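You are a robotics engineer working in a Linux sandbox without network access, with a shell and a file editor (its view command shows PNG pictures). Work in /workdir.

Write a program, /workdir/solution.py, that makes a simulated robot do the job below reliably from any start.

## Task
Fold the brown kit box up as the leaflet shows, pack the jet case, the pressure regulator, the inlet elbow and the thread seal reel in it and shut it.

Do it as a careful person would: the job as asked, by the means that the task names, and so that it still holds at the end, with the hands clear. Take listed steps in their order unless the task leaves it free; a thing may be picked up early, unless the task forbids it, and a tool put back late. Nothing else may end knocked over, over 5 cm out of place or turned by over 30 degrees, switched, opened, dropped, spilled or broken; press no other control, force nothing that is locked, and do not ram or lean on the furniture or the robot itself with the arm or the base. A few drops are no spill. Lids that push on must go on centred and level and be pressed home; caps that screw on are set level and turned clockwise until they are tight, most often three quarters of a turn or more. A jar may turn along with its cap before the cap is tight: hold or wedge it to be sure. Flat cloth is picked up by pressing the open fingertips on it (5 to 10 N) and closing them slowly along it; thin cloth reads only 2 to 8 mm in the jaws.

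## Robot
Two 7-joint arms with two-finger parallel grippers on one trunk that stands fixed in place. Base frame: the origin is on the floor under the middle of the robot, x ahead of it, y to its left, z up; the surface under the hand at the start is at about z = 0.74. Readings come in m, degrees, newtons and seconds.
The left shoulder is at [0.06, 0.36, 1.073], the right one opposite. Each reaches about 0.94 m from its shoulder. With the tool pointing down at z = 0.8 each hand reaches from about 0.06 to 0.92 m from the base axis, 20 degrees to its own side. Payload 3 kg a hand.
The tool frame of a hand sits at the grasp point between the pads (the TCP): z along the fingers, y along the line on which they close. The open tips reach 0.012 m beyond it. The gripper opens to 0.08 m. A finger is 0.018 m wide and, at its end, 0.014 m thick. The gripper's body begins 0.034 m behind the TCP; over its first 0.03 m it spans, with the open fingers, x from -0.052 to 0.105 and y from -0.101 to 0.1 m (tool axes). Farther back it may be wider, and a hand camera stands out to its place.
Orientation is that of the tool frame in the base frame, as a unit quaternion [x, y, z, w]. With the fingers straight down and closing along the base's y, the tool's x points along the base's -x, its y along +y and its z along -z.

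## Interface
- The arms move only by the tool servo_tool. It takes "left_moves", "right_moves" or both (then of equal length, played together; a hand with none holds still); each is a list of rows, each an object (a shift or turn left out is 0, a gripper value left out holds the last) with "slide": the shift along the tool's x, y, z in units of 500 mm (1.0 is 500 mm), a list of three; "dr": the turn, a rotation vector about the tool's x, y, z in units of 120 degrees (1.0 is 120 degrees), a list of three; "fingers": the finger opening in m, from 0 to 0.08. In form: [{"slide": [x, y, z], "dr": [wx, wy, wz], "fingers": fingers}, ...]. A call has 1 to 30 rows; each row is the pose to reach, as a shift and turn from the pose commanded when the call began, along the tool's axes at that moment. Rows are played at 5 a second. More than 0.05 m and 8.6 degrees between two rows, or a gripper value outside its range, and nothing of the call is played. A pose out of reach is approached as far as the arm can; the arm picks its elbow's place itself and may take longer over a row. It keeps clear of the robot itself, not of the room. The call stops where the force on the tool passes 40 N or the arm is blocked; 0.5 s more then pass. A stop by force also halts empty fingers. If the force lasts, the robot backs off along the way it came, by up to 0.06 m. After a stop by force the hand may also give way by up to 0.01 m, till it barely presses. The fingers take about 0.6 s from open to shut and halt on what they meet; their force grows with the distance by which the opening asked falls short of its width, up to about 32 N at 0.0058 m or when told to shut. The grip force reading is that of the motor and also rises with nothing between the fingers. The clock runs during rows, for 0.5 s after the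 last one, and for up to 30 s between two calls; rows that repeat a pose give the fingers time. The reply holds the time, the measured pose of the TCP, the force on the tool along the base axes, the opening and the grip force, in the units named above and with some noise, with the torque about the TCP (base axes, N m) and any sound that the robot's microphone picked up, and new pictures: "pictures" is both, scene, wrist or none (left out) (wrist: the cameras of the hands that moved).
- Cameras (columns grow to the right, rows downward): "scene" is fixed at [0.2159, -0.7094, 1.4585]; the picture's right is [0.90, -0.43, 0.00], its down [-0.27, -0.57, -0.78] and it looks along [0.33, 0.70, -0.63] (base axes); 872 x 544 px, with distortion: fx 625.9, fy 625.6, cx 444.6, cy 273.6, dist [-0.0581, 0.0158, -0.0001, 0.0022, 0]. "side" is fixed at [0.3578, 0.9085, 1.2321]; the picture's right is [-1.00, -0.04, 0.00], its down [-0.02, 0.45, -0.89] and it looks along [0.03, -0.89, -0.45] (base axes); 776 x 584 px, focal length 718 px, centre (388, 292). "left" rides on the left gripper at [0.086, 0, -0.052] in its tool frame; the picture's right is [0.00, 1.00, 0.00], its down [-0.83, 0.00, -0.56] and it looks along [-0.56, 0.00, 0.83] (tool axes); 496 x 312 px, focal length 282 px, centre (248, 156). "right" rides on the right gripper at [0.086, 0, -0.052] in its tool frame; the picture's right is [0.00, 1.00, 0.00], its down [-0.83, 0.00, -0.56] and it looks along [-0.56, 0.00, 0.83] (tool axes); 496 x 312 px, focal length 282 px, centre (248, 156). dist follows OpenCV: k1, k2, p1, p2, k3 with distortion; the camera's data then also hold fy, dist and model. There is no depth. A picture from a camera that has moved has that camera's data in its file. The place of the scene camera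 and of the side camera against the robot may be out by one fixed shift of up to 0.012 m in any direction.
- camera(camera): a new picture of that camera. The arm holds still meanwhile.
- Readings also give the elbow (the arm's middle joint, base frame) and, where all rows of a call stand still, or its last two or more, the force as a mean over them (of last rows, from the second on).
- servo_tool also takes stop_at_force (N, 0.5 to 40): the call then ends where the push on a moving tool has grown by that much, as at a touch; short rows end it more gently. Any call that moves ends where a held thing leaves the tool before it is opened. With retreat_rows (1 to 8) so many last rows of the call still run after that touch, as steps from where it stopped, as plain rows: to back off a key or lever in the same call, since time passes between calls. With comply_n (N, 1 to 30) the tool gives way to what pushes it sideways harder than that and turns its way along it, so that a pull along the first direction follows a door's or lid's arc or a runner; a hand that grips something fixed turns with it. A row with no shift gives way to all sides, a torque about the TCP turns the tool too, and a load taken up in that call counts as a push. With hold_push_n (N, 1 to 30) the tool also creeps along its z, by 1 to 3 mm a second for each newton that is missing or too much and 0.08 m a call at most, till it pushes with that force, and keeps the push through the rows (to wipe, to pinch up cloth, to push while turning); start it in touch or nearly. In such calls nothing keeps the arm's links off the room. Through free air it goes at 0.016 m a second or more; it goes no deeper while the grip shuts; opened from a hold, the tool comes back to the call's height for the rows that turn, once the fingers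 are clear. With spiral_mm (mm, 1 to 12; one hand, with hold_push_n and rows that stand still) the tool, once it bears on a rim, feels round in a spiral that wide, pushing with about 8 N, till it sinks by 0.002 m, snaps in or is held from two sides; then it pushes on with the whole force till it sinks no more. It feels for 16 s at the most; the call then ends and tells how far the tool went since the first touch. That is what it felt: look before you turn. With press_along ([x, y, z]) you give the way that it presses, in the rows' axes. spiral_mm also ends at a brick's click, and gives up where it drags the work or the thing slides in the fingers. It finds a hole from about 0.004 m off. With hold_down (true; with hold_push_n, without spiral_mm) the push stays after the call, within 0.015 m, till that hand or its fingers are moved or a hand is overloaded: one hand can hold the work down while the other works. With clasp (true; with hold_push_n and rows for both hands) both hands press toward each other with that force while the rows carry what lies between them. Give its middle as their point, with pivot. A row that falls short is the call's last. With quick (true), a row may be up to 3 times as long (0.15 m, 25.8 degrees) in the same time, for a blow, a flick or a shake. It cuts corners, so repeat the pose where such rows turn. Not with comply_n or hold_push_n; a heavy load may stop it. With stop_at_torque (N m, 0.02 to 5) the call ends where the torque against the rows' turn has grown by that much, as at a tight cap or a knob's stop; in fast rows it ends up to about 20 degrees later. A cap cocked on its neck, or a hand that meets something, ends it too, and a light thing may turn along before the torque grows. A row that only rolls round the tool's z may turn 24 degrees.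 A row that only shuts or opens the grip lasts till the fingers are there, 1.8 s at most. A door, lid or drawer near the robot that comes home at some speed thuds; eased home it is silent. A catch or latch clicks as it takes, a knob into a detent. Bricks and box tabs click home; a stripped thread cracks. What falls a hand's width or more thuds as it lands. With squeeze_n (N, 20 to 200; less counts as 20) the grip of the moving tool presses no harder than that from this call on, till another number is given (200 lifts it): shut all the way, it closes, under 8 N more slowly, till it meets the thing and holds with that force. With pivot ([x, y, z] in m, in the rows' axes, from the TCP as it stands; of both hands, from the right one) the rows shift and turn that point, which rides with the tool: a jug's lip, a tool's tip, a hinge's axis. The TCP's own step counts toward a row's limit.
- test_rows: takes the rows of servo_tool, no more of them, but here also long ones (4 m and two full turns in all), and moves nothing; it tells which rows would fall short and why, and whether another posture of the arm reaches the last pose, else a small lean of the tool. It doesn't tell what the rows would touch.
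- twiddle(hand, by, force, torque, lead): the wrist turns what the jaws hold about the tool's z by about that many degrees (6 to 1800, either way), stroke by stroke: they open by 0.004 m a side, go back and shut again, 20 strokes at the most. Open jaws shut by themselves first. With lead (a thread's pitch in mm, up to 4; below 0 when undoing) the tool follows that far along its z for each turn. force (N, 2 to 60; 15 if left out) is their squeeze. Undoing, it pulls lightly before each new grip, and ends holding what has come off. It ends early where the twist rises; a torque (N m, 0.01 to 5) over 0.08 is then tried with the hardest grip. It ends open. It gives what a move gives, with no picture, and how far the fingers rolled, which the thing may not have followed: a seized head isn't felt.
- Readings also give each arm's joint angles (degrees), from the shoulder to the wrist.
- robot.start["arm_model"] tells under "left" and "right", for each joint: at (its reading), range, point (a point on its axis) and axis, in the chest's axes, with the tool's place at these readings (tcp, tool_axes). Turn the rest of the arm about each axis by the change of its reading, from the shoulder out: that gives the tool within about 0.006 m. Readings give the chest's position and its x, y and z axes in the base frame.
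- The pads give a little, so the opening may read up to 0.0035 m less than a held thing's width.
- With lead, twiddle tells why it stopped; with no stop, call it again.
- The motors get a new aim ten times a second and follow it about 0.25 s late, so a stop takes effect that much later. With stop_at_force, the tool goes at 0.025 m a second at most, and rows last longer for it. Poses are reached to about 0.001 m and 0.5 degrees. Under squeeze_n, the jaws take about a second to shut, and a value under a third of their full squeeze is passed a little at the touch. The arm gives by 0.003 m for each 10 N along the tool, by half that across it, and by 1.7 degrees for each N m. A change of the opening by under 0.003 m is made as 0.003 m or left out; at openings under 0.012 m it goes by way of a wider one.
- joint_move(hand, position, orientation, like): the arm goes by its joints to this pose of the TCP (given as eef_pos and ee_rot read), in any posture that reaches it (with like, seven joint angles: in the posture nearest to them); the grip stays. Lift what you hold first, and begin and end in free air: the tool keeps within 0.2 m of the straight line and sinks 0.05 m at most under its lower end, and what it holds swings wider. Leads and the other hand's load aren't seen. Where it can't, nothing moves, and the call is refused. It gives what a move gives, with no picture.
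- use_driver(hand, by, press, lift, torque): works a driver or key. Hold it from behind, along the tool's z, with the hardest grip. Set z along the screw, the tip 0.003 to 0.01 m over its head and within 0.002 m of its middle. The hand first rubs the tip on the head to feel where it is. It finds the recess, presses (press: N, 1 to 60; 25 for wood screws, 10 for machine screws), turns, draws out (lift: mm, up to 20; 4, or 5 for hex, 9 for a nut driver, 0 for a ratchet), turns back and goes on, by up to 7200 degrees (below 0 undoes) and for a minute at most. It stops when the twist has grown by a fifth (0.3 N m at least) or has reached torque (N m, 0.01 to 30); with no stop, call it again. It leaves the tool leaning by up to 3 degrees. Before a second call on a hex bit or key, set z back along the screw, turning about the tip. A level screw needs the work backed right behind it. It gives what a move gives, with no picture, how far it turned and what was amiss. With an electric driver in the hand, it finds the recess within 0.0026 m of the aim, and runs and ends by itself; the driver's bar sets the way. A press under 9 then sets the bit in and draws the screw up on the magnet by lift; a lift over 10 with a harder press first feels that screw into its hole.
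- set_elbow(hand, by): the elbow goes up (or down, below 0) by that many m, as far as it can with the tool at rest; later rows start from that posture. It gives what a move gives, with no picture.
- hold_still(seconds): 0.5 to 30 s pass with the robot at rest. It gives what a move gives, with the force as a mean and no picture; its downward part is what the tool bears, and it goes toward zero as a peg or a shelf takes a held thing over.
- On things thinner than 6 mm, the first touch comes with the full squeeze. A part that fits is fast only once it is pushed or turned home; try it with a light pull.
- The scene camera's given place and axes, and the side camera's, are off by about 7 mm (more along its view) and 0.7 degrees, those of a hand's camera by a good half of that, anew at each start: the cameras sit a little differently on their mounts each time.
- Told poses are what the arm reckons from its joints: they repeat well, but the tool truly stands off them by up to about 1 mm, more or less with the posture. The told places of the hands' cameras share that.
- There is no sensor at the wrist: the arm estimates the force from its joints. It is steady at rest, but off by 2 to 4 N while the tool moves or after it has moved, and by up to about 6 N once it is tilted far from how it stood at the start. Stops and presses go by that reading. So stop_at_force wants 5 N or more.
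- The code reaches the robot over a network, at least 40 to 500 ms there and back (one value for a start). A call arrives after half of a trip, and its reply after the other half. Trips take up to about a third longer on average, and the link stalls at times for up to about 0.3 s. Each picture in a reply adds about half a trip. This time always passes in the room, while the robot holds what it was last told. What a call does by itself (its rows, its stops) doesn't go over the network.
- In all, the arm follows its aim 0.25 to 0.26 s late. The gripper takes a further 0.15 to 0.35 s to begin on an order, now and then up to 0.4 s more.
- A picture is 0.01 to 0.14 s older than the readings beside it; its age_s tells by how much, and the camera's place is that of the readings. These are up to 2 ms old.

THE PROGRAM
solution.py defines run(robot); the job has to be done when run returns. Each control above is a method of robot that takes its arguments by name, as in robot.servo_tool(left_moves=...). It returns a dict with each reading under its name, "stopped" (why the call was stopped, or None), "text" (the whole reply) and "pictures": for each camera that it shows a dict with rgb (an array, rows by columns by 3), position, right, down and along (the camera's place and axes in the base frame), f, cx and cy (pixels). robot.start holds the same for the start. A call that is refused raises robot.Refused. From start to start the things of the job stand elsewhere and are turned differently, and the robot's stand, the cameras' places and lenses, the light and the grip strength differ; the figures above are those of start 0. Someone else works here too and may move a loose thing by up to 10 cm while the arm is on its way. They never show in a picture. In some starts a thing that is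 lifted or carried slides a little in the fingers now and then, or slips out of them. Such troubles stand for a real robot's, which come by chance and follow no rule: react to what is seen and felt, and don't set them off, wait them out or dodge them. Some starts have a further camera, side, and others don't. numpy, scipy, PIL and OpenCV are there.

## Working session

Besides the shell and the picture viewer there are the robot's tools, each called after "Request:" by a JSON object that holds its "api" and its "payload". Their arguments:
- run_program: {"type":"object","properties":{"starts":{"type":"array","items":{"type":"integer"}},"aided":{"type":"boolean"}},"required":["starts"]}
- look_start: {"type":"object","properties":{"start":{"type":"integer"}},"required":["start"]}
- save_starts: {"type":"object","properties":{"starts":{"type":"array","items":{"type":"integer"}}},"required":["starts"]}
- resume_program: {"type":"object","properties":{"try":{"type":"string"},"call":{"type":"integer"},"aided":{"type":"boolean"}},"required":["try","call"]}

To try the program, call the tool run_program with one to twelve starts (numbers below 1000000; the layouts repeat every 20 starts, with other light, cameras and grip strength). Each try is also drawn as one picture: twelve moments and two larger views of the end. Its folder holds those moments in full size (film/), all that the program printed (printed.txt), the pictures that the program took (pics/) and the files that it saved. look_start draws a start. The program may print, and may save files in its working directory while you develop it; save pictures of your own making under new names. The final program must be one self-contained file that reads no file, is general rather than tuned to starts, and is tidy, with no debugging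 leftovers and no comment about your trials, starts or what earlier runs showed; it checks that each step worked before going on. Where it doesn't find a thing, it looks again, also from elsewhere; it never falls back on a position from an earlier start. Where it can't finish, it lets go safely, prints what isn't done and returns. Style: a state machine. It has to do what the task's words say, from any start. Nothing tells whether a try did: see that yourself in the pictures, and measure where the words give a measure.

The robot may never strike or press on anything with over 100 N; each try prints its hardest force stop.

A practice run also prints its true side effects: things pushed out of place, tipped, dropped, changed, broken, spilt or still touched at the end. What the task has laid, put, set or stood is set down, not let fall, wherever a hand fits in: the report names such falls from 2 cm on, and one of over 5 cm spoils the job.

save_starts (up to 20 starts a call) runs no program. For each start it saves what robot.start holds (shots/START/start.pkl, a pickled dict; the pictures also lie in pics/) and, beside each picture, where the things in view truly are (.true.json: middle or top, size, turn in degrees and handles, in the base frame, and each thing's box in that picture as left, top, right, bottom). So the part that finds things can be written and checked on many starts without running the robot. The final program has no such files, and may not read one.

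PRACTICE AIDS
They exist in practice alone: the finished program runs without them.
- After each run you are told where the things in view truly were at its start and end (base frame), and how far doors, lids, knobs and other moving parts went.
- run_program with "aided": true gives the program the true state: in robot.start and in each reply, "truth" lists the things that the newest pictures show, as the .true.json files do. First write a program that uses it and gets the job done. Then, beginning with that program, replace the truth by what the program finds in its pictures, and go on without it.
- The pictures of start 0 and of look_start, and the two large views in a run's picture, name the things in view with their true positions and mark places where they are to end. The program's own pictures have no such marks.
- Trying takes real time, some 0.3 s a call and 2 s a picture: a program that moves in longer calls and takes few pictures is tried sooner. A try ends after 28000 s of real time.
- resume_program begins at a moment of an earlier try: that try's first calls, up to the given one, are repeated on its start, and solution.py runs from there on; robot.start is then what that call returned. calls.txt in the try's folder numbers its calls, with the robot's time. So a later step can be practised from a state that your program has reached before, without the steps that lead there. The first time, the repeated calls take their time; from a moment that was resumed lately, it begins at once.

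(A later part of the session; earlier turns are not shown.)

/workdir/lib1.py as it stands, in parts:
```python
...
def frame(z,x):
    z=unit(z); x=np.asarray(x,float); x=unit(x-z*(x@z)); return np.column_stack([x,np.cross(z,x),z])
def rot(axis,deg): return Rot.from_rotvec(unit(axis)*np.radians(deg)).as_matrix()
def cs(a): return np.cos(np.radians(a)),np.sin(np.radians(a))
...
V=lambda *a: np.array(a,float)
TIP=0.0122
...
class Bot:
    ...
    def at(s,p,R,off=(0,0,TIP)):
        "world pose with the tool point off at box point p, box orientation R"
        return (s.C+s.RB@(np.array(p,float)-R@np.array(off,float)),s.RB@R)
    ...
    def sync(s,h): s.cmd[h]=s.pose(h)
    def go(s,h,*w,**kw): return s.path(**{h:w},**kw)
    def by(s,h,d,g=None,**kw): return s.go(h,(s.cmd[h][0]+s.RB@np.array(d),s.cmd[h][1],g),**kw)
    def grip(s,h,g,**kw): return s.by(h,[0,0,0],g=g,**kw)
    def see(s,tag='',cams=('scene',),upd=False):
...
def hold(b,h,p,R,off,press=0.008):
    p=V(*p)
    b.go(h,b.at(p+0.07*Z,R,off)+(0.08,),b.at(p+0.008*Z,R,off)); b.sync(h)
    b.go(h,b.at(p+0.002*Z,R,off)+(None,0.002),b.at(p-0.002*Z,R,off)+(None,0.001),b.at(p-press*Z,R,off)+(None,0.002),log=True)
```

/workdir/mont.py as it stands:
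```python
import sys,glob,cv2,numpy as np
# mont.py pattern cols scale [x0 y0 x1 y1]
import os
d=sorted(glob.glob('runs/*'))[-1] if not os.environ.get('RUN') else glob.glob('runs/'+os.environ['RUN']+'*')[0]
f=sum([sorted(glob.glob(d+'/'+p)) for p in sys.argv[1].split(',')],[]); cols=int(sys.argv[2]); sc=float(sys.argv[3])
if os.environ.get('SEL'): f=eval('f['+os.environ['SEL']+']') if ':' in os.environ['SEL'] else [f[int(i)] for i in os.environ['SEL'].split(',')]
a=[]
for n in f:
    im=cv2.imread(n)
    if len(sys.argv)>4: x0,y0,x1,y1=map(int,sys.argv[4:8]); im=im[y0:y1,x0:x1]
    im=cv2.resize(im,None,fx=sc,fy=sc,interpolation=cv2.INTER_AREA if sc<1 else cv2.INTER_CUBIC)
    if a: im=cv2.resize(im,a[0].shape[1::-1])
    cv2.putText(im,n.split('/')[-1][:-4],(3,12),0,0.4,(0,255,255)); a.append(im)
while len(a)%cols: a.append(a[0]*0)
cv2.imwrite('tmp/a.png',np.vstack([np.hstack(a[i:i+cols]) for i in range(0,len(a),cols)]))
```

```bash
cd /workdir
cat > f2.py <<'EOF'
DOWN=frame(-Z,-X)
def ear(b,h,sx,sy):
    P=lambda u,v,z=0.009,st=0.01: b.at((sx*(0.096-u),sy*(0.075+v),z),DOWN)+(0.0,st)
    b.go(h,P(-0.045,0.04,0.09,0.04),P(-0.045,0.04,0.02,0.03)); b.sync(h)
    arc=[P(-0.01,0.045),P(0.012,0.04),P(0.026,0.03),P(0.032,0.019),P(0.033,-0.003),P(0.026,-0.018)]
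    b.go(h,P(-0.045,0.04),*arc[:4],log=True); b.see('e90',(h,))
    b.go(h,*arc[4:],P(0.02,-0.02),log=True); b.see('e160',(h,))
    b.r.hold_still(seconds=1.5); b.n+=1
    b.go(h,*arc[:2:-1],P(0.032,0.035),P(0.032,0.035,0.09,0.03)); b.see('rel',(h,))
def run(robot):
    b=Bot(robot); b.see('start',upd=True)
    b.go('right',b.at((0,-0.16,0.12),frame(-Z,-Y)))
    hold(b,'right',(0,-0.122,0.002),rot(X,40)@frame(-Z,Y),(-0.0088,0,TIP),0.007) if 0 else None
    RL=rot(X,-40)@frame(-Z,-Y)
    hold(b,'left',(0,0.122,0.002),RL,(-0.0088,0,TIP),0.007)
    b.go('right',b.at((0,-0.12,0.1),DOWN))
    ear(b,'right',1,-1); ear(b,'right',-1,-1)
    b.see('front ears',upd=True)
    b.by('left',[0,0,0.08]); b.go('left',b.at((0,0.25,0.15),DOWN))
    b.go('right',b.at((0,-0.13,0.1),rot(X,40)@frame(-Z,Y)))
    hold(b,'right',(0,-0.122,0.002),rot(X,40)@frame(-Z,Y),(-0.0088,0,TIP),0.007)
    ear(b,'left',1,1); ear(b,'left',-1,1)
    b.by('right',[0,0,0.08]); b.go('left',b.at((0,0.25,0.15),DOWN)); b.go('right',b.at((0,-0.2,0.12),DOWN))
    b.see('ears',('scene','side'),upd=True)
EOF
cat lib1.py f2.py > solution.py
```

```text
(no output)
```

Request:
{"api": "resume_program", "payload": {"try": "016_start13", "call": 44, "aided": true}}

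```text
start 13: the program ran to its end; ended at 146 s after 48 calls; force stops 2, the hardest at 48 N; side effects: none; picture: runs/017_start13/film.png
truly, at the start (base frame, m): brown kit box middle [0.565, -0.047, 0.741], turned 10.0 degrees; jet case middle [0.357, -0.238, 0.75], turned 70.0 degrees; brown kit box inside top [0.565, -0.045, 0.742], turned 10.0 degrees; pressure regulator middle [0.691, -0.398, 0.751], turned 170.0 degrees; inlet elbow middle [0.355, 0.31, 0.75], turned 160.0 degrees; thread seal reel middle [0.546, 0.339, 0.749], turned 58.0 degrees; brown kit box left front ear middle [0.463, -0.171, 0.741], turned to -0.0 degrees (shut 90.0, open 0.0); brown kit box right lid wing middle [0.639, 0.175, 0.741], turned to 0.0 degrees (shut 90.0, open 0.0); brown kit box lid flap middle [0.513, 0.246, 0.741], turned to 0.0 degrees (shut 90.0, open 0.0); brown kit box wall top middle [0.588, -0.176, 0.741], turned to -0.0 degrees (shut 90.0, open 0.0); brown kit box front wall middle [0.583, -0.149, 0.741], turned to -0.0 degrees (shut 90.0, open 0.0); brown kit box inner wall middle [0.593, -0.204, 0.741], turned to -0.0 degrees (shut 90.0, open 0.0); brown kit box left side middle [0.445, -0.068, 0.741], turned to 0.0 degrees (shut 90.0, open 0.0); brown kit box lid middle [0.53, 0.153, 0.741], turned to 0.0 degrees (shut 90.0, open 0.0); brown kit box right back ear middle [0.666, 0.076, 0.741], turned to 0.0 degrees (shut 90.0, open 0.0); brown kit box back wall middle [0.547, 0.055, 0.741], turned to -0.0 degrees (shut 90.0, open 0.0)
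truly, at the end (base frame, m): brown kit box middle [0.509, -0.053, 0.742], turned 13.0 degrees; jet case middle [0.357, -0.238, 0.75], turned 70.0 degrees; brown kit box inside top [0.509, -0.052, 0.743], turned 13.0 degrees; pressure regulator middle [0.691, -0.398, 0.751], turned 170.0 degrees; inlet elbow middle [0.355, 0.31, 0.75], turned 160.0 degrees; thread seal reel middle [0.545, 0.342, 0.749], turned 56.0 degrees; brown kit box inner wall middle [0.545, -0.209, 0.741], turned to 1.2 degrees (shut 90.0, open 0.0); brown kit box wall top middle [0.539, -0.182, 0.741], turned to 0.5 degrees (shut 90.0, open 0.0); brown kit box front wall middle [0.532, -0.154, 0.742], turned to -2.3 degrees (shut 90.0, open 0.0); brown kit box right front ear middle [0.618, -0.134, 0.768], turned to 17.1 degrees (shut 90.0, open 0.0); brown kit box left front ear middle [0.422, -0.176, 0.768], turned to -32.8 degrees (shut 90.0, open 0.0); brown kit box lid flap middle [0.442, 0.236, 0.741], turned to 0.0 degrees (shut 90.0, open 0.0); brown kit box right lid wing middle [0.572, 0.172, 0.741], turned to 0.2 degrees (shut 90.0, open 0.0); brown kit box lid middle [0.464, 0.144, 0.741], turned to 0.1 degrees (shut 90.0, open 0.0); brown kit box right side middle [0.603, -0.032, 0.767], turned to 89.9 degrees (shut 90.0, open 0.0); brown kit box left side middle [0.415, -0.075, 0.767], turned to 88.3 degrees (shut 90.0, open 0.0)
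truly, parts that move: brown kit box left front ear turns from 90 (shut) to 0 (open) degrees: -0 at the start, -59.3 to -0 on the way, -32.8 at the end; brown kit box right lid wing turns from 90 (shut) to 0 (open) degrees: 0 at the start, 0 to 0.2 on the way, 0.2 at the end; brown kit box lid flap turns from 90 (shut) to 0 (open) degrees: 0 at the start, 0 to 0 on the way, 0 at the end; brown kit box wall top turns from 90 (shut) to 0 (open) degrees: -0 at the start, -0 to 9.2 on the way, 0.5 at the end; brown kit box front wall turns from 90 (shut) to 0 (open) degrees: -0 at the start, -19.7 to -0 on the way, -2.3 at the end; brown kit box inner wall turns from 90 (shut) to 0 (open) degrees: -0 at the start, -0 to 5.6 on the way, 1.2 at the end; brown kit box left side turns from 90 (shut) to 0 (open) degrees: 0 at the start, 0 to 161.2 on the way, 88.3 at the end; brown kit box lid turns from 90 (shut) to 0 (open) degrees: 0 at the start, 0 to 11.6 on the way, 0.1 at the end
#1 start t68 ([0.57, -0.045, 0.741], 11.0, 0) LBE=-33 LFE=-33 LS=89 RBE=-24 RS=89
  l err [-0.4  0.5  7.5] 0.3 F [-5.5  1.3 22.2] w 0.08
  r err [  6.1 -13.5   7. ] 0.9 F [  9.9 -25.4  13.5] w 0.0
#8 e90 t84 ([0.563, -0.041, 0.748], 9.0, 5) BW=5 FW=-20 IW=6 LBE=-33 RBE=-24 RFE=47 RS=110 WT=9
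  r err [ -4.5 -45.3   7.6] 1.4 F [-0.3  0.5  1.6] w 0.0101
STOP 84.7 stopped in row 3 (right hand): the force on the tool passed its limit at 44 N (the readings are from after the stop); the commande {'right': array([ 0.0715, -0.1003,  0.0288])}
#10 e160 t85 ([0.547, -0.026, 0.743], 6.0, 1) BW=1 FW=-4 IW=1 LBE=-34 RBE=-24 RFE=22 RS=93
#13 rel t91 ([0.533, -0.008, 0.742], 5.0, 1) BW=1 IW=1 LBE=-34 LS=89 RBE=-24 RFE=21 RS=90 WT=1
  r err [-0.2  0.3 -0.7] 0.3 F [-1.3 -1.   1.1] w 0.0
#16 e90 t96 ([0.532, -0.008, 0.742], 5.0, 1) BW=1 FW=-3 IW=1 LBE=-34 LFE=-33 RBE=-24 RFE=21 RS=90 WT=1
  r err [-0.3 -0.2 -0.2] 0.1 F [ 0.4 -0.1  2.4] w 0.0
#18 e160 t98 ([0.532, -0.008, 0.742], 5.0, 1) BW=1 FW=-3 IW=1 LFE=-33 LS=89 RBE=-24 RFE=21 RS=90 WT=1
#21 rel t103 ([0.532, -0.008, 0.742], 5.0, 1) BW=1 FW=-3 IW=1 LBE=-34 LFE=-33 RBE=-24 RFE=21 RS=90 WT=1
#22 front ears t103 ([0.532, -0.008, 0.742], 5.0, 1) BW=1 FW=-3 IW=1 LBE=-34 LFE=-33 RBE=-24 RFE=21 RS=90 WT=1
  r err [-0.   0.2  7.3] 0.3 F [-5.6 -0.5 23.6] w 0.08
  l err [ 8.5 14.2  5.4] 1.0 F [11.7 31.1 12.4] w 0.0
#30 e90 t120 ([0.526, -0.018, 0.749], 7.0, 1) BW=-13 FW=-6 IW=1 LFE=-33 LID=12 RBE=38 RFE=21 RS=108 WT=7
  l err [-2.3 45.5  4.8] 1.5 F [ 1.3 -0.1  0.1] w 0.0047
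STOP 121.2 stopped in row 3 (left hand): the force on the tool passed its limit at 48 N (the readings are from after the stop); the commanded {'left': array([0.0737, 0.1005, 0.026 ])}
#32 e160 t121 ([0.515, -0.035, 0.742], 10.0, 0) FW=-1 IW=1 LFE=-33 RBE=12 RFE=19 RS=94 WT=1
#35 rel t127 ([0.509, -0.055, 0.741], 13.0, 0) IW=1 LFE=-33 LS=88 RBE=10 RFE=15 RS=97 WT=1
  l err [0.2 0.7 0.2] 0.2 F [ 1.4  0.7 -1.2] w 0.0
#38 e90 t133 ([0.509, -0.054, 0.741], 13.0, 0) IW=1 LBE=-33 RBE=10 RFE=16 RS=95
  l err [ 0.5  0.4 -0.2] 0.2 F [ 1.3 -0.6  0. ] w 0.0
#40 e160 t135 ([0.509, -0.054, 0.741], 13.0, 0) IW=1 LBE=-33 LS=88 RBE=10 RFE=16 RS=95
#43 rel t140 ([0.509, -0.054, 0.741], 13.0, 0) FW=-1 IW=1 LBE=-33 LFE=-33 RBE=10 RFE=17 RS=94
#48 ears t146 ([0.509, -0.053, 0.742], 13.0, 1) FW=-2 IW=1 LFE=-33 LS=88 RFE=17 RS=90
```

```bash
cd /workdir && ls runs/017_start13/pics runs/017_start13/film; python3 mont.py 'pics/*right.png,pics/*left.png' 3 1.0
```

```text
runs/017_start13/film:
00_0s.png
01_17s.png
02_34s.png
03_48s.png
04_61s.png
05_68s.png
06_80s.png
07_93s.png
08_103s.png
09_117s.png
10_141s.png
11_146s.png

runs/017_start13/pics:
055_scene.json
055_scene.png
056_scene.json
056_scene.png
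065_right.json
065_right.png
067_right.json
067_right.png
071_right.json
071_right.png
075_right.json
075_right.png
078_right.json
078_right.png
081_right.json
081_right.png
082_scene.json
082_scene.png
092_left.json
092_left.png
094_left.json
094_left.png
098_left.json
098_left.png
102_left.json
102_left.png
104_left.json
104_left.png
107_left.json
107_left.png
112_scene.json
112_scene.png
113_side.json
113_side.png
```

View /workdir/tmp/a.png

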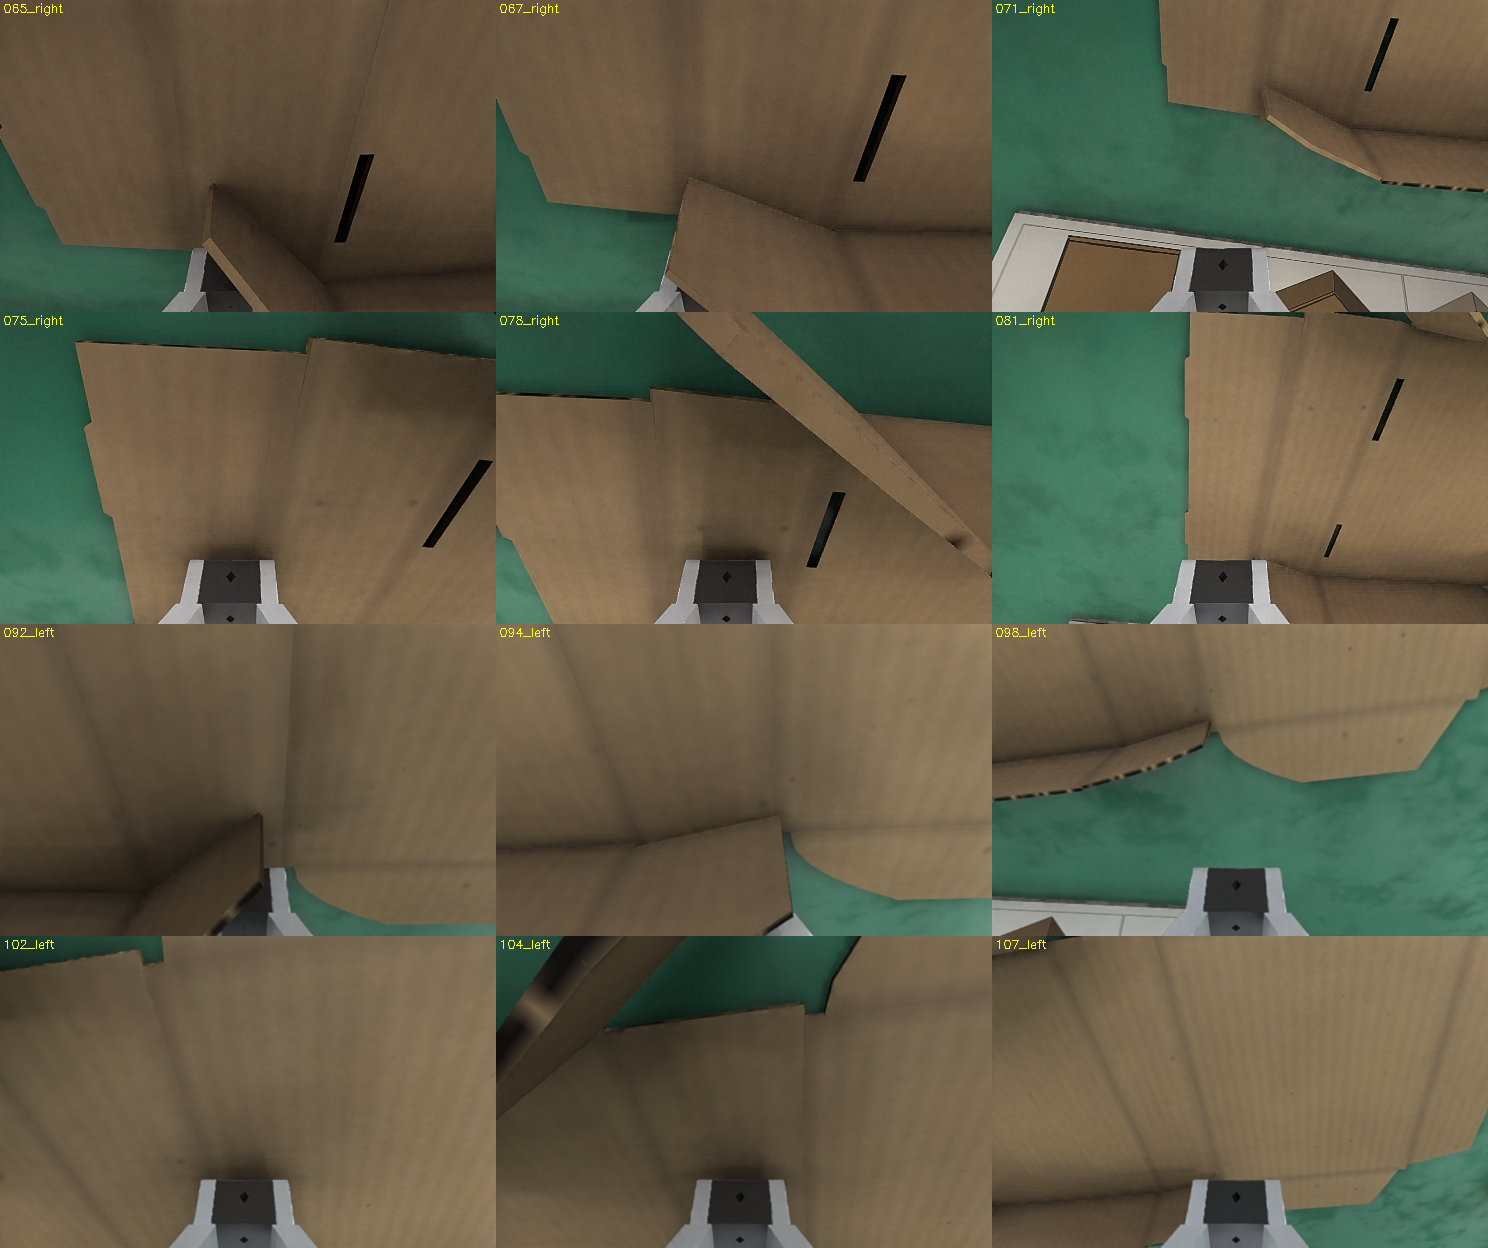

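```bash
cd /workdir && cat > f2.py <<'EOF'
DOWN=frame(-Z,-X)
def ear(b,h,sx,sy,top=155,g=0.004):
    def P(e,z=0.028,g=g,st=0.02,rho=0.043):
        d=V(-sx*cs(e)[1],sy*cs(e)[0],0)
        return b.at(V(sx*0.096,sy*0.075,z)+rho*d,frame(-Z,d*sx))+(g,st)
    b.go(h,P(-10,0.1,0.06,0.04),P(-10,0.06,0.06,0.04)); b.sync(h)
    b.go(h,P(-10,g=0.06)); b.go(h,P(-5)); b.see('grip',(h,))
    b.go(h,*[P(e) for e in np.linspace(0,90,7)],log=True); b.see('e90',(h,))
    b.go(h,*[P(e) for e in np.linspace(90,top-10,5)],log=True); b.see('e',(h,))
    b.go(h,P(top),log=True); b.see('e',(h,))
    b.r.hold_still(seconds=1.0); b.n+=1
    b.go(h,*[P(e) for e in np.linspace(top,88,5)]); b.go(h,P(88,g=0.03)); b.go(h,P(88,0.1,0.03)); b.see('rel',(h,))
def run(robot):
    b=Bot(robot); b.see('start',upd=True)
    b.go('right',b.at((0,-0.16,0.12),frame(-Z,-Y)))
    RL=rot(X,-40)@frame(-Z,-Y)
    hold(b,'left',(0,0.122,0.002),RL,(-0.0088,0,TIP),0.007)
    ear(b,'right',1,-1); ear(b,'right',-1,-1,165)
    b.see('front ears',upd=True)
    b.by('left',[0,0,0.08]); b.go('left',b.at((0,0.25,0.15),DOWN))
    b.go('right',b.at((0,-0.13,0.1),rot(X,40)@frame(-Z,Y)))
    hold(b,'right',(0,-0.122,0.002),rot(X,40)@frame(-Z,Y),(-0.0088,0,TIP),0.007)
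    ear(b,'left',1,1,160,0.0); ear(b,'left',-1,1,160,0.006)
    b.by('right',[0,0,0.08]); b.go('left',b.at((0,0.25,0.15),DOWN)); b.go('right',b.at((0,-0.2,0.12),DOWN))
    b.see('ears',('scene','side'),upd=True)
EOF
cat lib1.py f2.py > solution.py
```

```text
(no output)
```

Request:
{"api": "resume_program", "payload": {"try": "016_start13", "call": 44, "aided": true}}

```text
start 13: the program ran to its end; ended at 174 s after 75 calls; force stops 0; side effects: none; picture: runs/018_start13/film.png
truly, at the start (base frame, m): brown kit box middle [0.565, -0.047, 0.741], turned 10.0 degrees; jet case middle [0.357, -0.238, 0.75], turned 70.0 degrees; brown kit box inside top [0.565, -0.045, 0.742], turned 10.0 degrees; pressure regulator middle [0.691, -0.398, 0.751], turned 170.0 degrees; inlet elbow middle [0.355, 0.31, 0.75], turned 160.0 degrees; thread seal reel middle [0.546, 0.339, 0.749], turned 58.0 degrees; brown kit box left front ear middle [0.463, -0.171, 0.741], turned to -0.0 degrees (shut 90.0, open 0.0); brown kit box right lid wing middle [0.639, 0.175, 0.741], turned to 0.0 degrees (shut 90.0, open 0.0); brown kit box lid flap middle [0.513, 0.246, 0.741], turned to 0.0 degrees (shut 90.0, open 0.0); brown kit box wall top middle [0.588, -0.176, 0.741], turned to -0.0 degrees (shut 90.0, open 0.0); brown kit box front wall middle [0.583, -0.149, 0.741], turned to -0.0 degrees (shut 90.0, open 0.0); brown kit box inner wall middle [0.593, -0.204, 0.741], turned to -0.0 degrees (shut 90.0, open 0.0); brown kit box left side middle [0.445, -0.068, 0.741], turned to 0.0 degrees (shut 90.0, open 0.0); brown kit box lid middle [0.53, 0.153, 0.741], turned to 0.0 degrees (shut 90.0, open 0.0); brown kit box right back ear middle [0.666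, 0.076, 0.741], turned to 0.0 degrees (shut 90.0, open 0.0); brown kit box back wall middle [0.547, 0.055, 0.741], turned to -0.0 degrees (shut 90.0, open 0.0)
truly, at the end (base frame, m): brown kit box middle [0.554, -0.036, 0.741], turned 20.0 degrees; jet case middle [0.357, -0.238, 0.75], turned 70.0 degrees; brown kit box inside top [0.554, -0.034, 0.743], turned 20.0 degrees; pressure regulator middle [0.691, -0.398, 0.751], turned 170.0 degrees; inlet elbow middle [0.355, 0.31, 0.75], turned 160.0 degrees; thread seal reel middle [0.546, 0.339, 0.749], turned 58.0 degrees; brown kit box inner wall middle [0.609, -0.185, 0.742], turned to -0.0 degrees (shut 90.0, open 0.0); brown kit box wall top middle [0.599, -0.159, 0.741], turned to 1.3 degrees (shut 90.0, open 0.0); brown kit box front wall middle [0.59, -0.133, 0.741], turned to -0.0 degrees (shut 90.0, open 0.0); brown kit box lid flap middle [0.452, 0.244, 0.741], turned to 0.0 degrees (shut 90.0, open 0.0); brown kit box lid middle [0.485, 0.155, 0.741], turned to 0.0 degrees (shut 90.0, open 0.0); brown kit box left front ear middle [0.514, -0.133, 0.77], turned to 85.9 degrees (shut 90.0, open 0.0); brown kit box right front ear middle [0.645, -0.086, 0.767], turned to 83.7 degrees (shut 90.0, open 0.0); brown kit box left lid wing middle [0.378, 0.119, 0.741], turned to 0.2 degrees (shut 90.0, open 0.0); brown kit box right lid wing middle [0.588, 0.196, 0.741], turned to 0.2 degrees (shut 90.0, open 0.0); brown kit box back wall middle [0.519, 0.062, 0.741], turned to -0.0 degrees (shut 90.0, open 0.0)
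truly, parts that move: brown kit box left front ear turns from 90 (shut) to 0 (open) degrees: -0 at the start, -33 to 149.4 on the way, 85.9 at the end; brown kit box right lid wing turns from 90 (shut) to 0 (open) degrees: 0 at the start, 0 to 0.2 on the way, 0.2 at the end; brown kit box lid flap turns from 90 (shut) to 0 (open) degrees: 0 at the start, 0 to 0 on the way, 0 at the end; brown kit box wall top turns from 90 (shut) to 0 (open) degrees: -0 at the start, -0 to 1.8 on the way, 1.3 at the end; brown kit box front wall turns from 90 (shut) to 0 (open) degrees: -0 at the start, -0.1 to 0.5 on the way, -0 at the end; brown kit box inner wall turns from 90 (shut) to 0 (open) degrees: -0 at the start, -0 to -0 on the way, -0 at the end; brown kit box left side turns from 90 (shut) to 0 (open) degrees: 0 at the start, 0 to 90 on the way, 81.8 at the end; brown kit box lid turns from 90 (shut) to 0 (open) degrees: 0 at the start, 0 to 1.4 on the way, 0 at the end
hand): the held thing left the tool; the commanded pose is now the measured one {'right': array([ 0.068 , -0.0417,  0.0401])}
#19 rel t94 ([0.57, -0.046, 0.741], 10.0, 0) LBE=-33 RBE=-24 RFE=84 RS=85
#23 grip t100 ([0.57, -0.046, 0.741], 10.0, 0) LBE=-33 LFE=-4 LS=89 RBE=-24
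  r err [-0.8  0.7 -0.3] 0.5 F [-0.6 -1.7  1.8] w 0.0051
#25 e90 t103 ([0.573, -0.044, 0.741], 11.0, 0) LBE=-33 LFE=88 LS=90 RBE=-24 RFE=84
  r err [-0.   0.2  0. ] 0.5 F [ 1.1 -0.2  0.9] w 0.0043
#27 e t108 ([0.57, -0.042, 0.742], 12.0, 0) BW=-2 LBE=-31 LFE=149 LID=1 LS=82 RBE=-24
  r err [-0.5  0.3 -0.2] 0.3 F [ 0.9 -1.   1.5] w 0.0059
#29 e t109 ([0.553, -0.032, 0.741], 20.0, 0) LBE=-31 LFE=149 LS=82 RBE=-32 RS=83
STOP 112.7 stopped in row 5 (right hand): the held thing left the tool; the commanded pose is now the measured one {'right': array([-0.0709, -0.0402,  0.0392])}
#34 rel t116 ([0.554, -0.035, 0.741], 20.0, 0) LBE=-31 LFE=86 LS=88 RBE=-27 RS=80
#35 front ears t116 ([0.554, -0.035, 0.741], 20.0, 0) LBE=-31 LFE=86 LS=88 RBE=-27 RS=80
  r err [ 0.3 -0.   7.2] 0.3 F [-6.   0.6 21.9] w 0.0796
#44 grip t133 ([0.554, -0.035, 0.741], 20.0, 0) LFE=86 RBE=-4 RFE=84 RS=90 WT=1
  l err [-0.8 -0.3 -1. ] 0.2 F [ 2.5  0.4 -0.2] w 0.0023
#46 e90 t136 ([0.554, -0.035, 0.741], 20.0, 0) LFE=86 RBE=90 RFE=84 RS=90 WT=1
  l err [-1.8  0.2 -0.8] 1.2 F [-1.4  1.1  1.8] w 0.0023
#48 e t138 ([0.553, -0.035, 0.741], 20.0, 0) LFE=86 LS=88 RBE=148 RFE=84 RS=89 WT=1
  l err [-3.6  1.5  0.8] 2.3 F [-7.9  3.   7.1] w 0.0047
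#50 e t140 ([0.555, -0.036, 0.741], 20.0, 0) LFE=86 LS=88 RBE=149 RFE=84 RS=85 WT=1
#55 rel t147 ([0.554, -0.035, 0.741], 20.0, 0) LFE=86 LS=88 RBE=84 RFE=84 RS=89 WT=2
#59 grip t153 ([0.554, -0.036, 0.741], 20.0, 0) LBE=-6 LFE=86 LS=88 RFE=84 WT=2
  l err [-0.3 -0.9 -0.9] 0.6 F [ 1.9 -1.3 -0.6] w 0.0066
#61 e90 t156 ([0.554, -0.036, 0.741], 20.0, 0) LBE=88 LFE=86 LS=90 RBE=84 RFE=84 WT=2
  l err [-0.2 -0.3 -0.9] 0.4 F [ 0.5 -0.6 -2.4] w 0.0062
#63 e t159 ([0.555, -0.035, 0.741], 20.0, 0) LBE=145 LFE=86 LS=84 RBE=84 RFE=84 RS=89 WT=2
  l err [0.9 0.5 0.2] 0.4 F [4.4 2.7 3.4] w 0.0074
#65 e t160 ([0.554, -0.035, 0.741], 20.0, 0) LBE=151 LFE=86 LS=79 RBE=84 RFE=84 RS=89 WT=2
STOP 164.2 stopped in row 5 (left hand): the held thing left the tool; the commanded pose is now the measured one {'left': array([-0.0688,  0.0422,  0.0399])}
#70 rel t168 ([0.554, -0.036, 0.741], 20.0, 0) LBE=85 LFE=86 LS=82 RBE=84 RFE=84 RS=89 WT=1
#75 ears t173 ([0.554, -0.036, 0.741], 20.0, 0) LFE=86 RFE=84 WT=1
```

```bash
cd /workdir && tail -2 runs/018_start13/calls.txt
cat > f3.py <<'EOF'
DOWN=frame(-Z,-X)
def run(robot):
    b=Bot(robot); b.see('start',upd=True); h='right'
    RL=rot(X,-40)@frame(-Z,-Y)
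    hold(b,'left',(0,0.122,0.002),RL,(-0.0088,0,TIP),0.008)
    R=rot(X,1.8)@DOWN
    P=lambda y,z,st=0.04: b.at((0,y,z+0.0005),R,(0,-0.04,TIP))+(0.08,st)
    def tip(a,be): return (-0.078-0.054*cs(a)[0]-0.051*cs(a+be)[0],0.054*cs(a)[1]+0.051*cs(a+be)[1])
    b.go(h,P(-0.191,0.09),P(-0.191,0.01)); b.sync(h)
    for k in range(3):
        b.go(h,P(-0.191,0.003,0.01),P(-0.191,-0.001,0.001),P(-0.179,-0.001,0.002),P(-0.178,0.008,0.004),*[P(*tip(a,be),0.008) for a,be in ((0,36),(8,42),(16,46),(24,48))],log=True)
        A=b.see('lift',('right','scene'))
        if A.get('IW',0)>10: break
        b.go(h,P(-0.191,0.05))
    b.go(h,P(-0.125,0.06,0.008),P(-0.10,0.066,0.008),P(-0.085,0.062,0.008),log=True); b.see('push',('right','scene'))
    b.go(h,P(-0.13,0.06,0.02),P(-0.17,0.05),P(-0.25,0.06)); b.see('rel',('right','scene'))
    def Q(y,z,t,w,st=0.008): return b.at((0,y,z),rot(X,t)@DOWN,(0,-w/2,TIP))+(w,st)
    b.go(h,Q(-0.22,0.03,35,0.04,0.04),Q(-0.2,0.02,35,0.04,0.04))
    b.go(h,Q(-0.15,0.03,35,0.04),Q(-0.125,0.035,35,0.04),log=True); b.see('v1',('right','scene'))
    b.go(h,Q(-0.10,0.035,35,0.04),log=True); b.see('v2',('right','scene'))
    b.go(h,Q(-0.081,0.032,35,0.04),log=True); b.see('v3',('right','scene'))
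    b.go(h,Q(-0.081,0.03,15,0.04),log=True); b.see('v4',('right','scene'))
    b.go(h,Q(-0.081,0.024,0,0.034),log=True); b.see('v5',('right','scene'))
    b.go(h,Q(-0.081,0.016,0,0.022),log=True); b.see('v6',('right','scene'))
    b.go(h,Q(-0.080,0.012,0,0.010)[:2]+(0.0,),log=True); b.see('v7',('right','scene'))
    b.grip(h,0.03); b.by(h,[0,0,0.07]); b.by('left',[0,0,0.07]); b.see('end',('right','scene'))
EOF
cat lib1.py f3.py > solution.py
```

```text
118 173.4 s camera
119 173.5 s camera
```

Request:
{"api": "resume_program", "payload": {"try": "018_start13", "call": 119, "aided": true}}

```text
start 13: the program ran to its end; ended at 210 s after 40 calls; force stops 0; side effects: none; picture: runs/019_start13/film.png
truly, at the start (base frame, m): brown kit box middle [0.565, -0.047, 0.741], turned 10.0 degrees; jet case middle [0.357, -0.238, 0.75], turned 70.0 degrees; brown kit box inside top [0.565, -0.045, 0.742], turned 10.0 degrees; pressure regulator middle [0.691, -0.398, 0.751], turned 170.0 degrees; inlet elbow middle [0.355, 0.31, 0.75], turned 160.0 degrees; thread seal reel middle [0.546, 0.339, 0.749], turned 58.0 degrees; brown kit box left front ear middle [0.463, -0.171, 0.741], turned to -0.0 degrees (shut 90.0, open 0.0); brown kit box right lid wing middle [0.639, 0.175, 0.741], turned to 0.0 degrees (shut 90.0, open 0.0); brown kit box lid flap middle [0.513, 0.246, 0.741], turned to 0.0 degrees (shut 90.0, open 0.0); brown kit box wall top middle [0.588, -0.176, 0.741], turned to -0.0 degrees (shut 90.0, open 0.0); brown kit box front wall middle [0.583, -0.149, 0.741], turned to -0.0 degrees (shut 90.0, open 0.0); brown kit box inner wall middle [0.593, -0.204, 0.741], turned to -0.0 degrees (shut 90.0, open 0.0); brown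 kit box left side middle [0.445, -0.068, 0.741], turned to 0.0 degrees (shut 90.0, open 0.0); brown kit box lid middle [0.53, 0.153, 0.741], turned to 0.0 degrees (shut 90.0, open 0.0); brown kit box right back ear middle [0.666, 0.076, 0.741], turned to 0.0 degrees (shut 90.0, open 0.0); brown kit box back wall middle [0.547, 0.055, 0.741], turned to -0.0 degrees (shut 90.0, open 0.0)
truly, at the end (base frame, m): brown kit box middle [0.554, -0.035, 0.741], turned 20.0 degrees; jet case middle [0.357, -0.238, 0.75], turned 70.0 degrees; brown kit box inside top [0.554, -0.034, 0.743], turned 20.0 degrees; pressure regulator middle [0.691, -0.398, 0.751], turned 170.0 degrees; inlet elbow middle [0.355, 0.31, 0.75], turned 160.0 degrees; thread seal reel middle [0.546, 0.339, 0.749], turned 58.0 degrees; brown kit box inner wall middle [0.596, -0.15, 0.779], turned to 1.4 degrees (shut 90.0, open 0.0); brown kit box back wall middle [0.519, 0.062, 0.741], turned to -0.0 degrees (shut 90.0, open 0.0); brown kit box front wall middle [0.59, -0.132, 0.745], turned to 8.5 degrees (shut 90.0, open 0.0); brown kit box left front ear middle [0.514, -0.132, 0.77], turned to 86.0 degrees (shut 90.0, open 0.0); brown kit box right front ear middle [0.645, -0.085, 0.767], turned to 84.3 degrees (shut 90.0, open 0.0); brown kit box left back ear middle [0.459, 0.013, 0.77], turned to 85.1 degrees (shut 90.0, open 0.0); brown kit box wall top middle [0.598, -0.155, 0.752], turned to 90.8 degrees (shut 90.0, open 0.0); brown kit box right back ear middle [0.593, 0.062, 0.767], turned to 84.2 degrees (shut 90.0, open 0.0); brown kit box lid middle [0.485, 0.155, 0.741], turned to 0.0 degrees (shut 90.0, open 0.0); brown kit box right side middle [0.645, -0.002, 0.767], turned to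 87.8 degrees (shut 90.0, open 0.0)
truly, parts that move: brown kit box left front ear turns from 90 (shut) to 0 (open) degrees: -0 at the start, -33 to 149.4 on the way, 86 at the end; brown kit box right lid wing turns from 90 (shut) to 0 (open) degrees: 0 at the start, 0 to 0.2 on the way, 0.2 at the end; brown kit box lid flap turns from 90 (shut) to 0 (open) degrees: 0 at the start, 0 to 0 on the way, 0 at the end; brown kit box wall top turns from 90 (shut) to 0 (open) degrees: -0 at the start, -0 to 157.9 on the way, 90.8 at the end; brown kit box front wall turns from 90 (shut) to 0 (open) degrees: -0 at the start, -0.1 to 23.7 on the way, 8.5 at the end; brown kit box inner wall turns from 90 (shut) to 0 (open) degrees: -0 at the start, -0 to 14.8 on the way, 1.4 at the end; brown kit box left side turns from 90 (shut) to 0 (open) degrees: 0 at the start, 0 to 90 on the way, 81.8 at the end; brown kit box lid turns from 90 (shut) to 0 (open) degrees: 0 at the start, 0 to 1.4 on the way, 0 at the end
#1 start t174 ([0.554, -0.036, 0.741], 20.0, 0) LFE=86 RFE=84 WT=1
  l err [-0.4 -0.9  8.6] 0.3 F [-3.3  1.5 22.8] w 0.0796
  r err [-0.2 -0.4  0.1] 0.2 F [ 0.8 -4.5  1.3] w 0.08
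#7 lift t188 ([0.554, -0.036, 0.741], 20.0, 0) FW=24 IW=15 LBE=85 LFE=86 RBE=84 RFE=84 WT=33
  r err [-0.2  0.   0.4] 0.1 F [ 0.3 -2.7  2.2] w 0.08
#10 push t190 ([0.554, -0.035, 0.744], 20.0, 2) BW=2 FW=21 IW=10 LBE=85 LFE=86 RBE=84 RFE=84 RS=89 WT=105
#13 rel t192 ([0.554, -0.036, 0.741], 20.0, 0) FW=6 LBE=85 RBE=84 RFE=84 WT=51
  r err [ 0.2 -0.1  0.4] 0.4 F [ 0.9 -3.7  1.5] w 0.0394
#17 v1 t197 ([0.554, -0.035, 0.747], 20.0, 4) BW=4 FW=22 IW=8 LBE=85 LFE=86 LID=1 RBE=84 RFE=84 WT=110
  r err [ 0.1 -2.6  1.5] 0.1 F [-2.2 -8.   3.3] w 0.0406
#20 v2 t199 ([0.554, -0.036, 0.741], 20.0, 0) FW=21 IW=7 LBE=85 LFE=89 LID=1 RBE=84 RFE=88 RS=90 WT=119
  r err [ 0.7 -1.2  1.2] 0.2 F [-0.4 -6.   4. ] w 0.0402
#23 v3 t200 ([0.554, -0.035, 0.741], 20.0, 0) FW=13 IW=7 LBE=85 LFE=96 LID=1 RBE=84 RFE=98 RS=90 WT=141
  r err [0.1 0.7 0.7] 0.3 F [-0.6 -1.9  3.6] w 0.0398
#26 v4 t202 ([0.554, -0.035, 0.741], 20.0, 0) FW=8 IW=7 LBE=85 LFE=92 LID=1 RBE=84 RFE=92 RS=89 WT=142
  r err [-0.3  0.5  0.6] 0.2 F [-0.4 -1.1  3.6] w 0.0339
#29 v5 t203 ([0.554, -0.035, 0.741], 20.0, 0) FW=6 IW=7 LBE=85 LFE=94 LID=1 RBE=84 RFE=94 RS=89 WT=148
  r err [-0.   1.2  1.7] 0.1 F [-0.9  0.8  6.4] w 0.0218
#32 v6 t204 ([0.554, -0.035, 0.741], 20.0, 0) FW=2 IW=7 LBE=85 LFE=96 LID=1 RBE=84 RFE=97 RS=89 WT=156
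  r err [0.2 0.1 1.6] 0.2 F [-0.8  0.4  5.1] w 0.0
#35 v7 t206 ([0.554, -0.035, 0.741], 20.0, 0) FW=4 IW=12 LBE=85 LFE=107 LID=1 RBE=84 RFE=110 RS=89 WT=158
#40 end t210 ([0.554, -0.035, 0.741], 20.0, 0) FW=8 IW=1 LBE=85 LFE=86 RBE=84 RFE=84 RS=88 WT=91
```

```bash
cd /workdir && python3 - <<'EOF'
s=open('f3.py').read()
a=s.index("    def tip(a,be)"); e=s.index("    def Q(")
s=s[:a]+'''    arc=lambda a,r: P(-0.078-r*cs(a)[0],r*cs(a)[1],0.01)
    b.go(h,P(-0.191,0.09),P(-0.191,0.01)); b.sync(h)
    for k in range(3):
        b.go(h,P(-0.191,0.003,0.01),P(-0.191,-0.001,0.001),P(-0.181,-0.001,0.002),log=True)
        b.go(h,*[arc(a,0.102) for a in np.linspace(0,20,5)],log=True); b.see('l20',('right',))
        b.go(h,*[arc(a,0.101) for a in np.linspace(25,45,5)],log=True)
        A=b.see('lift',('right','scene'))
        if A.get('FW',0)>15: break
        b.go(h,P(-0.191,0.09))
    b.go(h,arc(55,0.088),arc(70,0.08),arc(88,0.075),log=True); b.see('push',('right','scene'))
    b.go(h,P(-0.13,0.07,0.02),P(-0.17,0.07),P(-0.2,0.13),P(-0.25,0.13)); b.see('rel',('right','scene'))
'''+s[e:]
s=s.replace("b.go(h,Q(-0.22,0.03,35,0.04,0.04),Q(-0.2,0.02,35,0.04,0.04))","b.go(h,Q(-0.25,0.1,35,0.04,0.04),Q(-0.22,0.03,35,0.04,0.04))")
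open('f3.py','w').write(s)
EOF
cat lib1.py f3.py > solution.py
```

```text
(no output)
```

Request:
{"api": "resume_program", "payload": {"try": "018_start13", "call": 119, "aided": true}}

```text
start 13: the program ran to its end; ended at 211 s after 43 calls; force stops 0; side effects: none; picture: runs/020_start13/film.png
truly, at the start (base frame, m): brown kit box middle [0.565, -0.047, 0.741], turned 10.0 degrees; jet case middle [0.357, -0.238, 0.75], turned 70.0 degrees; brown kit box inside top [0.565, -0.045, 0.742], turned 10.0 degrees; pressure regulator middle [0.691, -0.398, 0.751], turned 170.0 degrees; inlet elbow middle [0.355, 0.31, 0.75], turned 160.0 degrees; thread seal reel middle [0.546, 0.339, 0.749], turned 58.0 degrees; brown kit box left front ear middle [0.463, -0.171, 0.741], turned to -0.0 degrees (shut 90.0, open 0.0); brown kit box right lid wing middle [0.639, 0.175, 0.741], turned to 0.0 degrees (shut 90.0, open 0.0); brown kit box lid flap middle [0.513, 0.246, 0.741], turned to 0.0 degrees (shut 90.0, open 0.0); brown kit box wall top middle [0.588, -0.176, 0.741], turned to -0.0 degrees (shut 90.0, open 0.0); brown kit box front wall middle [0.583, -0.149, 0.741], turned to -0.0 degrees (shut 90.0, open 0.0); brown kit box inner wall middle [0.593, -0.204, 0.741], turned to -0.0 degrees (shut 90.0, open 0.0); brown kit box left side middle [0.445, -0.068, 0.741], turned to 0.0 degrees (shut 90.0, open 0.0); brown kit box lid middle [0.53, 0.153, 0.741], turned to 0.0 degrees (shut 90.0, open 0.0); brown kit box right back ear middle [0.666, 0.076, 0.741], turned to 0.0 degrees (shut 90.0, open 0.0); brown kit box back wall middle [0.547, 0.055, 0.741], turned to -0.0 degrees (shut 90.0, open 0.0)
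truly, at the end (base frame, m): brown kit box middle [0.554, -0.036, 0.741], turned 20.0 degrees; jet case middle [0.357, -0.238, 0.75], turned 70.0 degrees; brown kit box inside top [0.554, -0.034, 0.743], turned 20.0 degrees; pressure regulator middle [0.691, -0.398, 0.751], turned 170.0 degrees; inlet elbow middle [0.355, 0.31, 0.75], turned 160.0 degrees; thread seal reel middle [0.546, 0.339, 0.749], turned 58.0 degrees; brown kit box inner wall middle [0.584, -0.118, 0.798], turned to 45.1 degrees (shut 90.0, open 0.0); brown kit box wall top middle [0.592, -0.139, 0.783], turned to 53.9 degrees (shut 90.0, open 0.0); brown kit box front wall middle [0.587, -0.124, 0.761], turned to 50.1 degrees (shut 90.0, open 0.0); brown kit box back wall middle [0.519, 0.061, 0.741], turned to -0.0 degrees (shut 90.0, open 0.0); brown kit box left front ear middle [0.518, -0.131, 0.766], turned to 87.4 degrees (shut 90.0, open 0.0); brown kit box right front ear middle [0.644, -0.085, 0.766], turned to 87.4 degrees (shut 90.0, open 0.0); brown kit box left back ear middle [0.463, 0.013, 0.766], turned to 85.1 degrees (shut 90.0, open 0.0); brown kit box right back ear middle [0.592, 0.061, 0.766], turned to 84.2 degrees (shut 90.0, open 0.0); brown kit box lid middle [0.485, 0.154, 0.741], turned to 0.0 degrees (shut 90.0, open 0.0); brown kit box left side middle [0.464, -0.069, 0.767], turned to 89.8 degrees (shut 90.0, open 0.0)
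truly, parts that move: brown kit box left front ear turns from 90 (shut) to 0 (open) degrees: -0 at the start, -0 to 102.4 on the way, 87.4 at the end; brown kit box right lid wing turns from 90 (shut) to 0 (open) degrees: 0 at the start, 0 to 0.2 on the way, 0.2 at the end; brown kit box lid flap turns from 90 (shut) to 0 (open) degrees: 0 at the start, 0 to 0 on the way, 0 at the end; brown kit box wall top turns from 90 (shut) to 0 (open) degrees: -0 at the start, -0 to 99.5 on the way, 53.9 at the end; brown kit box front wall turns from 90 (shut) to 0 (open) degrees: -0 at the start, -0 to 90.7 on the way, 50.1 at the end; brown kit box inner wall turns from 90 (shut) to 0 (open) degrees: -0 at the start, -0 to 78 on the way, 45.1 at the end; brown kit box left side turns from 90 (shut) to 0 (open) degrees: 0 at the start, 0 to 90 on the way, 89.8 at the end; brown kit box lid turns from 90 (shut) to 0 (open) degrees: 0 at the start, 0 to 0.7 on the way, 0 at the end
#1 start t174 ([0.554, -0.036, 0.741], 20.0, 0) LFE=86 RFE=84 WT=1
  l err [-0.9 -0.3  8.6] 0.2 F [-2.9  1.6 27.3] w 0.0796
  r err [-0.6 -1.2  0.9] 0.4 F [-2.  -3.4  3.6] w 0.08
  r err [-0.7 -2.4 -0.4] 0.3 F [ 0.7 -4.3  0. ] w 0.08
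#7 l20 t186 ([0.554, -0.036, 0.742], 20.0, 1) BW=1 FW=10 IW=7 LBE=85 LFE=86 LID=1 RBE=84 RFE=84 WT=8
  r err [-0.7 -1.5  0. ] 0.4 F [-0.3 -4.8  2.7] w 0.08
#10 lift t187 ([0.554, -0.036, 0.741], 20.0, 0) FW=32 IW=12 LBE=85 LFE=86 LID=1 RBE=84 RFE=84 WT=13
  r err [-0.6 -0.3  0.7] 0.4 F [-1.3 -2.2  2.3] w 0.08
#13 push t190 ([0.554, -0.036, 0.741], 20.0, 0) FW=48 IW=13 LBE=85 LFE=86 LID=1 RBE=84 RFE=85 RS=87 WT=71
#16 rel t192 ([0.554, -0.036, 0.741], 20.0, 0) IW=3 LBE=85 LID=1 LS=82 RBE=84 RS=87 WT=34
  r err [-0.4 -0.6  0.9] 0.3 F [ 2.1 -2.5  1.8] w 0.0398
#20 v1 t198 ([0.554, -0.036, 0.741], 20.0, 0) FW=52 IW=10 LBE=85 LFE=86 LID=1 RBE=84 RFE=85 WT=77
  r err [-0.1 -0.1  0.8] 0.4 F [ 1.9 -2.7  4. ] w 0.0398
#23 v2 t200 ([0.554, -0.036, 0.741], 20.0, 0) FW=77 IW=9 LBE=85 LFE=94 LID=1 LS=82 RBE=84 RFE=88 WT=77
  r err [-0.3 -0.8  0.8] 0.3 F [ 0.3 -4.1  5.4] w 0.0398
#26 v3 t201 ([0.554, -0.036, 0.741], 20.0, 0) FW=91 IW=9 LBE=85 LFE=102 LID=1 LS=87 RBE=84 RFE=96 RS=88 WT=76
  r err [-0.5  0.9  0.6] 0.4 F [-1.5 -1.6  5.1] w 0.0398
#29 v4 t202 ([0.554, -0.036, 0.741], 20.0, 0) FW=90 IW=15 LBE=85 LFE=92 LID=1 LS=90 RBE=84 RFE=91 WT=96
  r err [-0.7  1.3  0.9] 0.5 F [0.7 1.3 5.7] w 0.0339
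#32 v5 t204 ([0.554, -0.036, 0.741], 20.0, 0) FW=89 IW=38 LBE=85 LFE=90 LID=1 LS=90 RBE=84 RFE=90 WT=99
  r err [-0.3  1.7  1.4] 0.4 F [1.1 4.6 5.4] w 0.0226
#35 v6 t205 ([0.554, -0.036, 0.741], 20.0, 0) FW=90 IW=59 LBE=85 LFE=90 LID=1 LS=90 RBE=84 RFE=90 WT=100
  r err [0.1 4.  5.5] 1.2 F [-5.   7.1 14.1] w 0.0168
#38 v7 t206 ([0.554, -0.036, 0.741], 20.0, 0) FW=89 IW=77 LBE=85 LFE=90 LID=1 LS=90 RBE=84 RFE=90 WT=88
#43 end t210 ([0.554, -0.036, 0.741], 20.0, 0) FW=50 IW=45 LBE=85 LFE=87 LS=90 RBE=84 RFE=87 WT=54
```

```bash
cd /workdir && python3 - <<'EOF'
s=open('f3.py').read()
a=s.index("    b.go(h,Q(-0.15,0.03")
s=s[:a]+'''    b.go(h,Q(-0.15,0.03,35,0.04),Q(-0.125,0.035,35,0.04),Q(-0.10,0.035,35,0.04),Q(-0.081,0.032,35,0.04),Q(-0.081,0.03,15,0.04),Q(-0.081,0.024,0,0.034),Q(-0.081,0.018,0,0.024),log=True); b.see('v6',('right',))
    for k in range(3):
        b.go(h,Q(-0.080,0.018,0,0.012)[:2]+(0.0,)); b.r.hold_still(seconds=1); b.n+=1; b.grip(h,0.0,log=True); b.see('v7',('right',))
        if b.last['right_gripper_width']<0.011: break
        b.by(h,[0,0,0.003],log=True); b.see('up',('right',))
        if b.last['right_gripper_width']<0.011: break
        b.go(h,Q(-0.081,0.018,0,0.024))
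    b.grip(h,0.03); b.by(h,[0,0,0.07]); b.by('left',[0,0,0.07]); b.see('end',('right','scene'))
'''
s=s.replace(",log=True); b.see('l20',('right',))",")").replace("('right','scene')","('right',)")
open('f3.py','w').write(s)
EOF
cat lib1.py f3.py > solution.py
```

```text
(no output)
```

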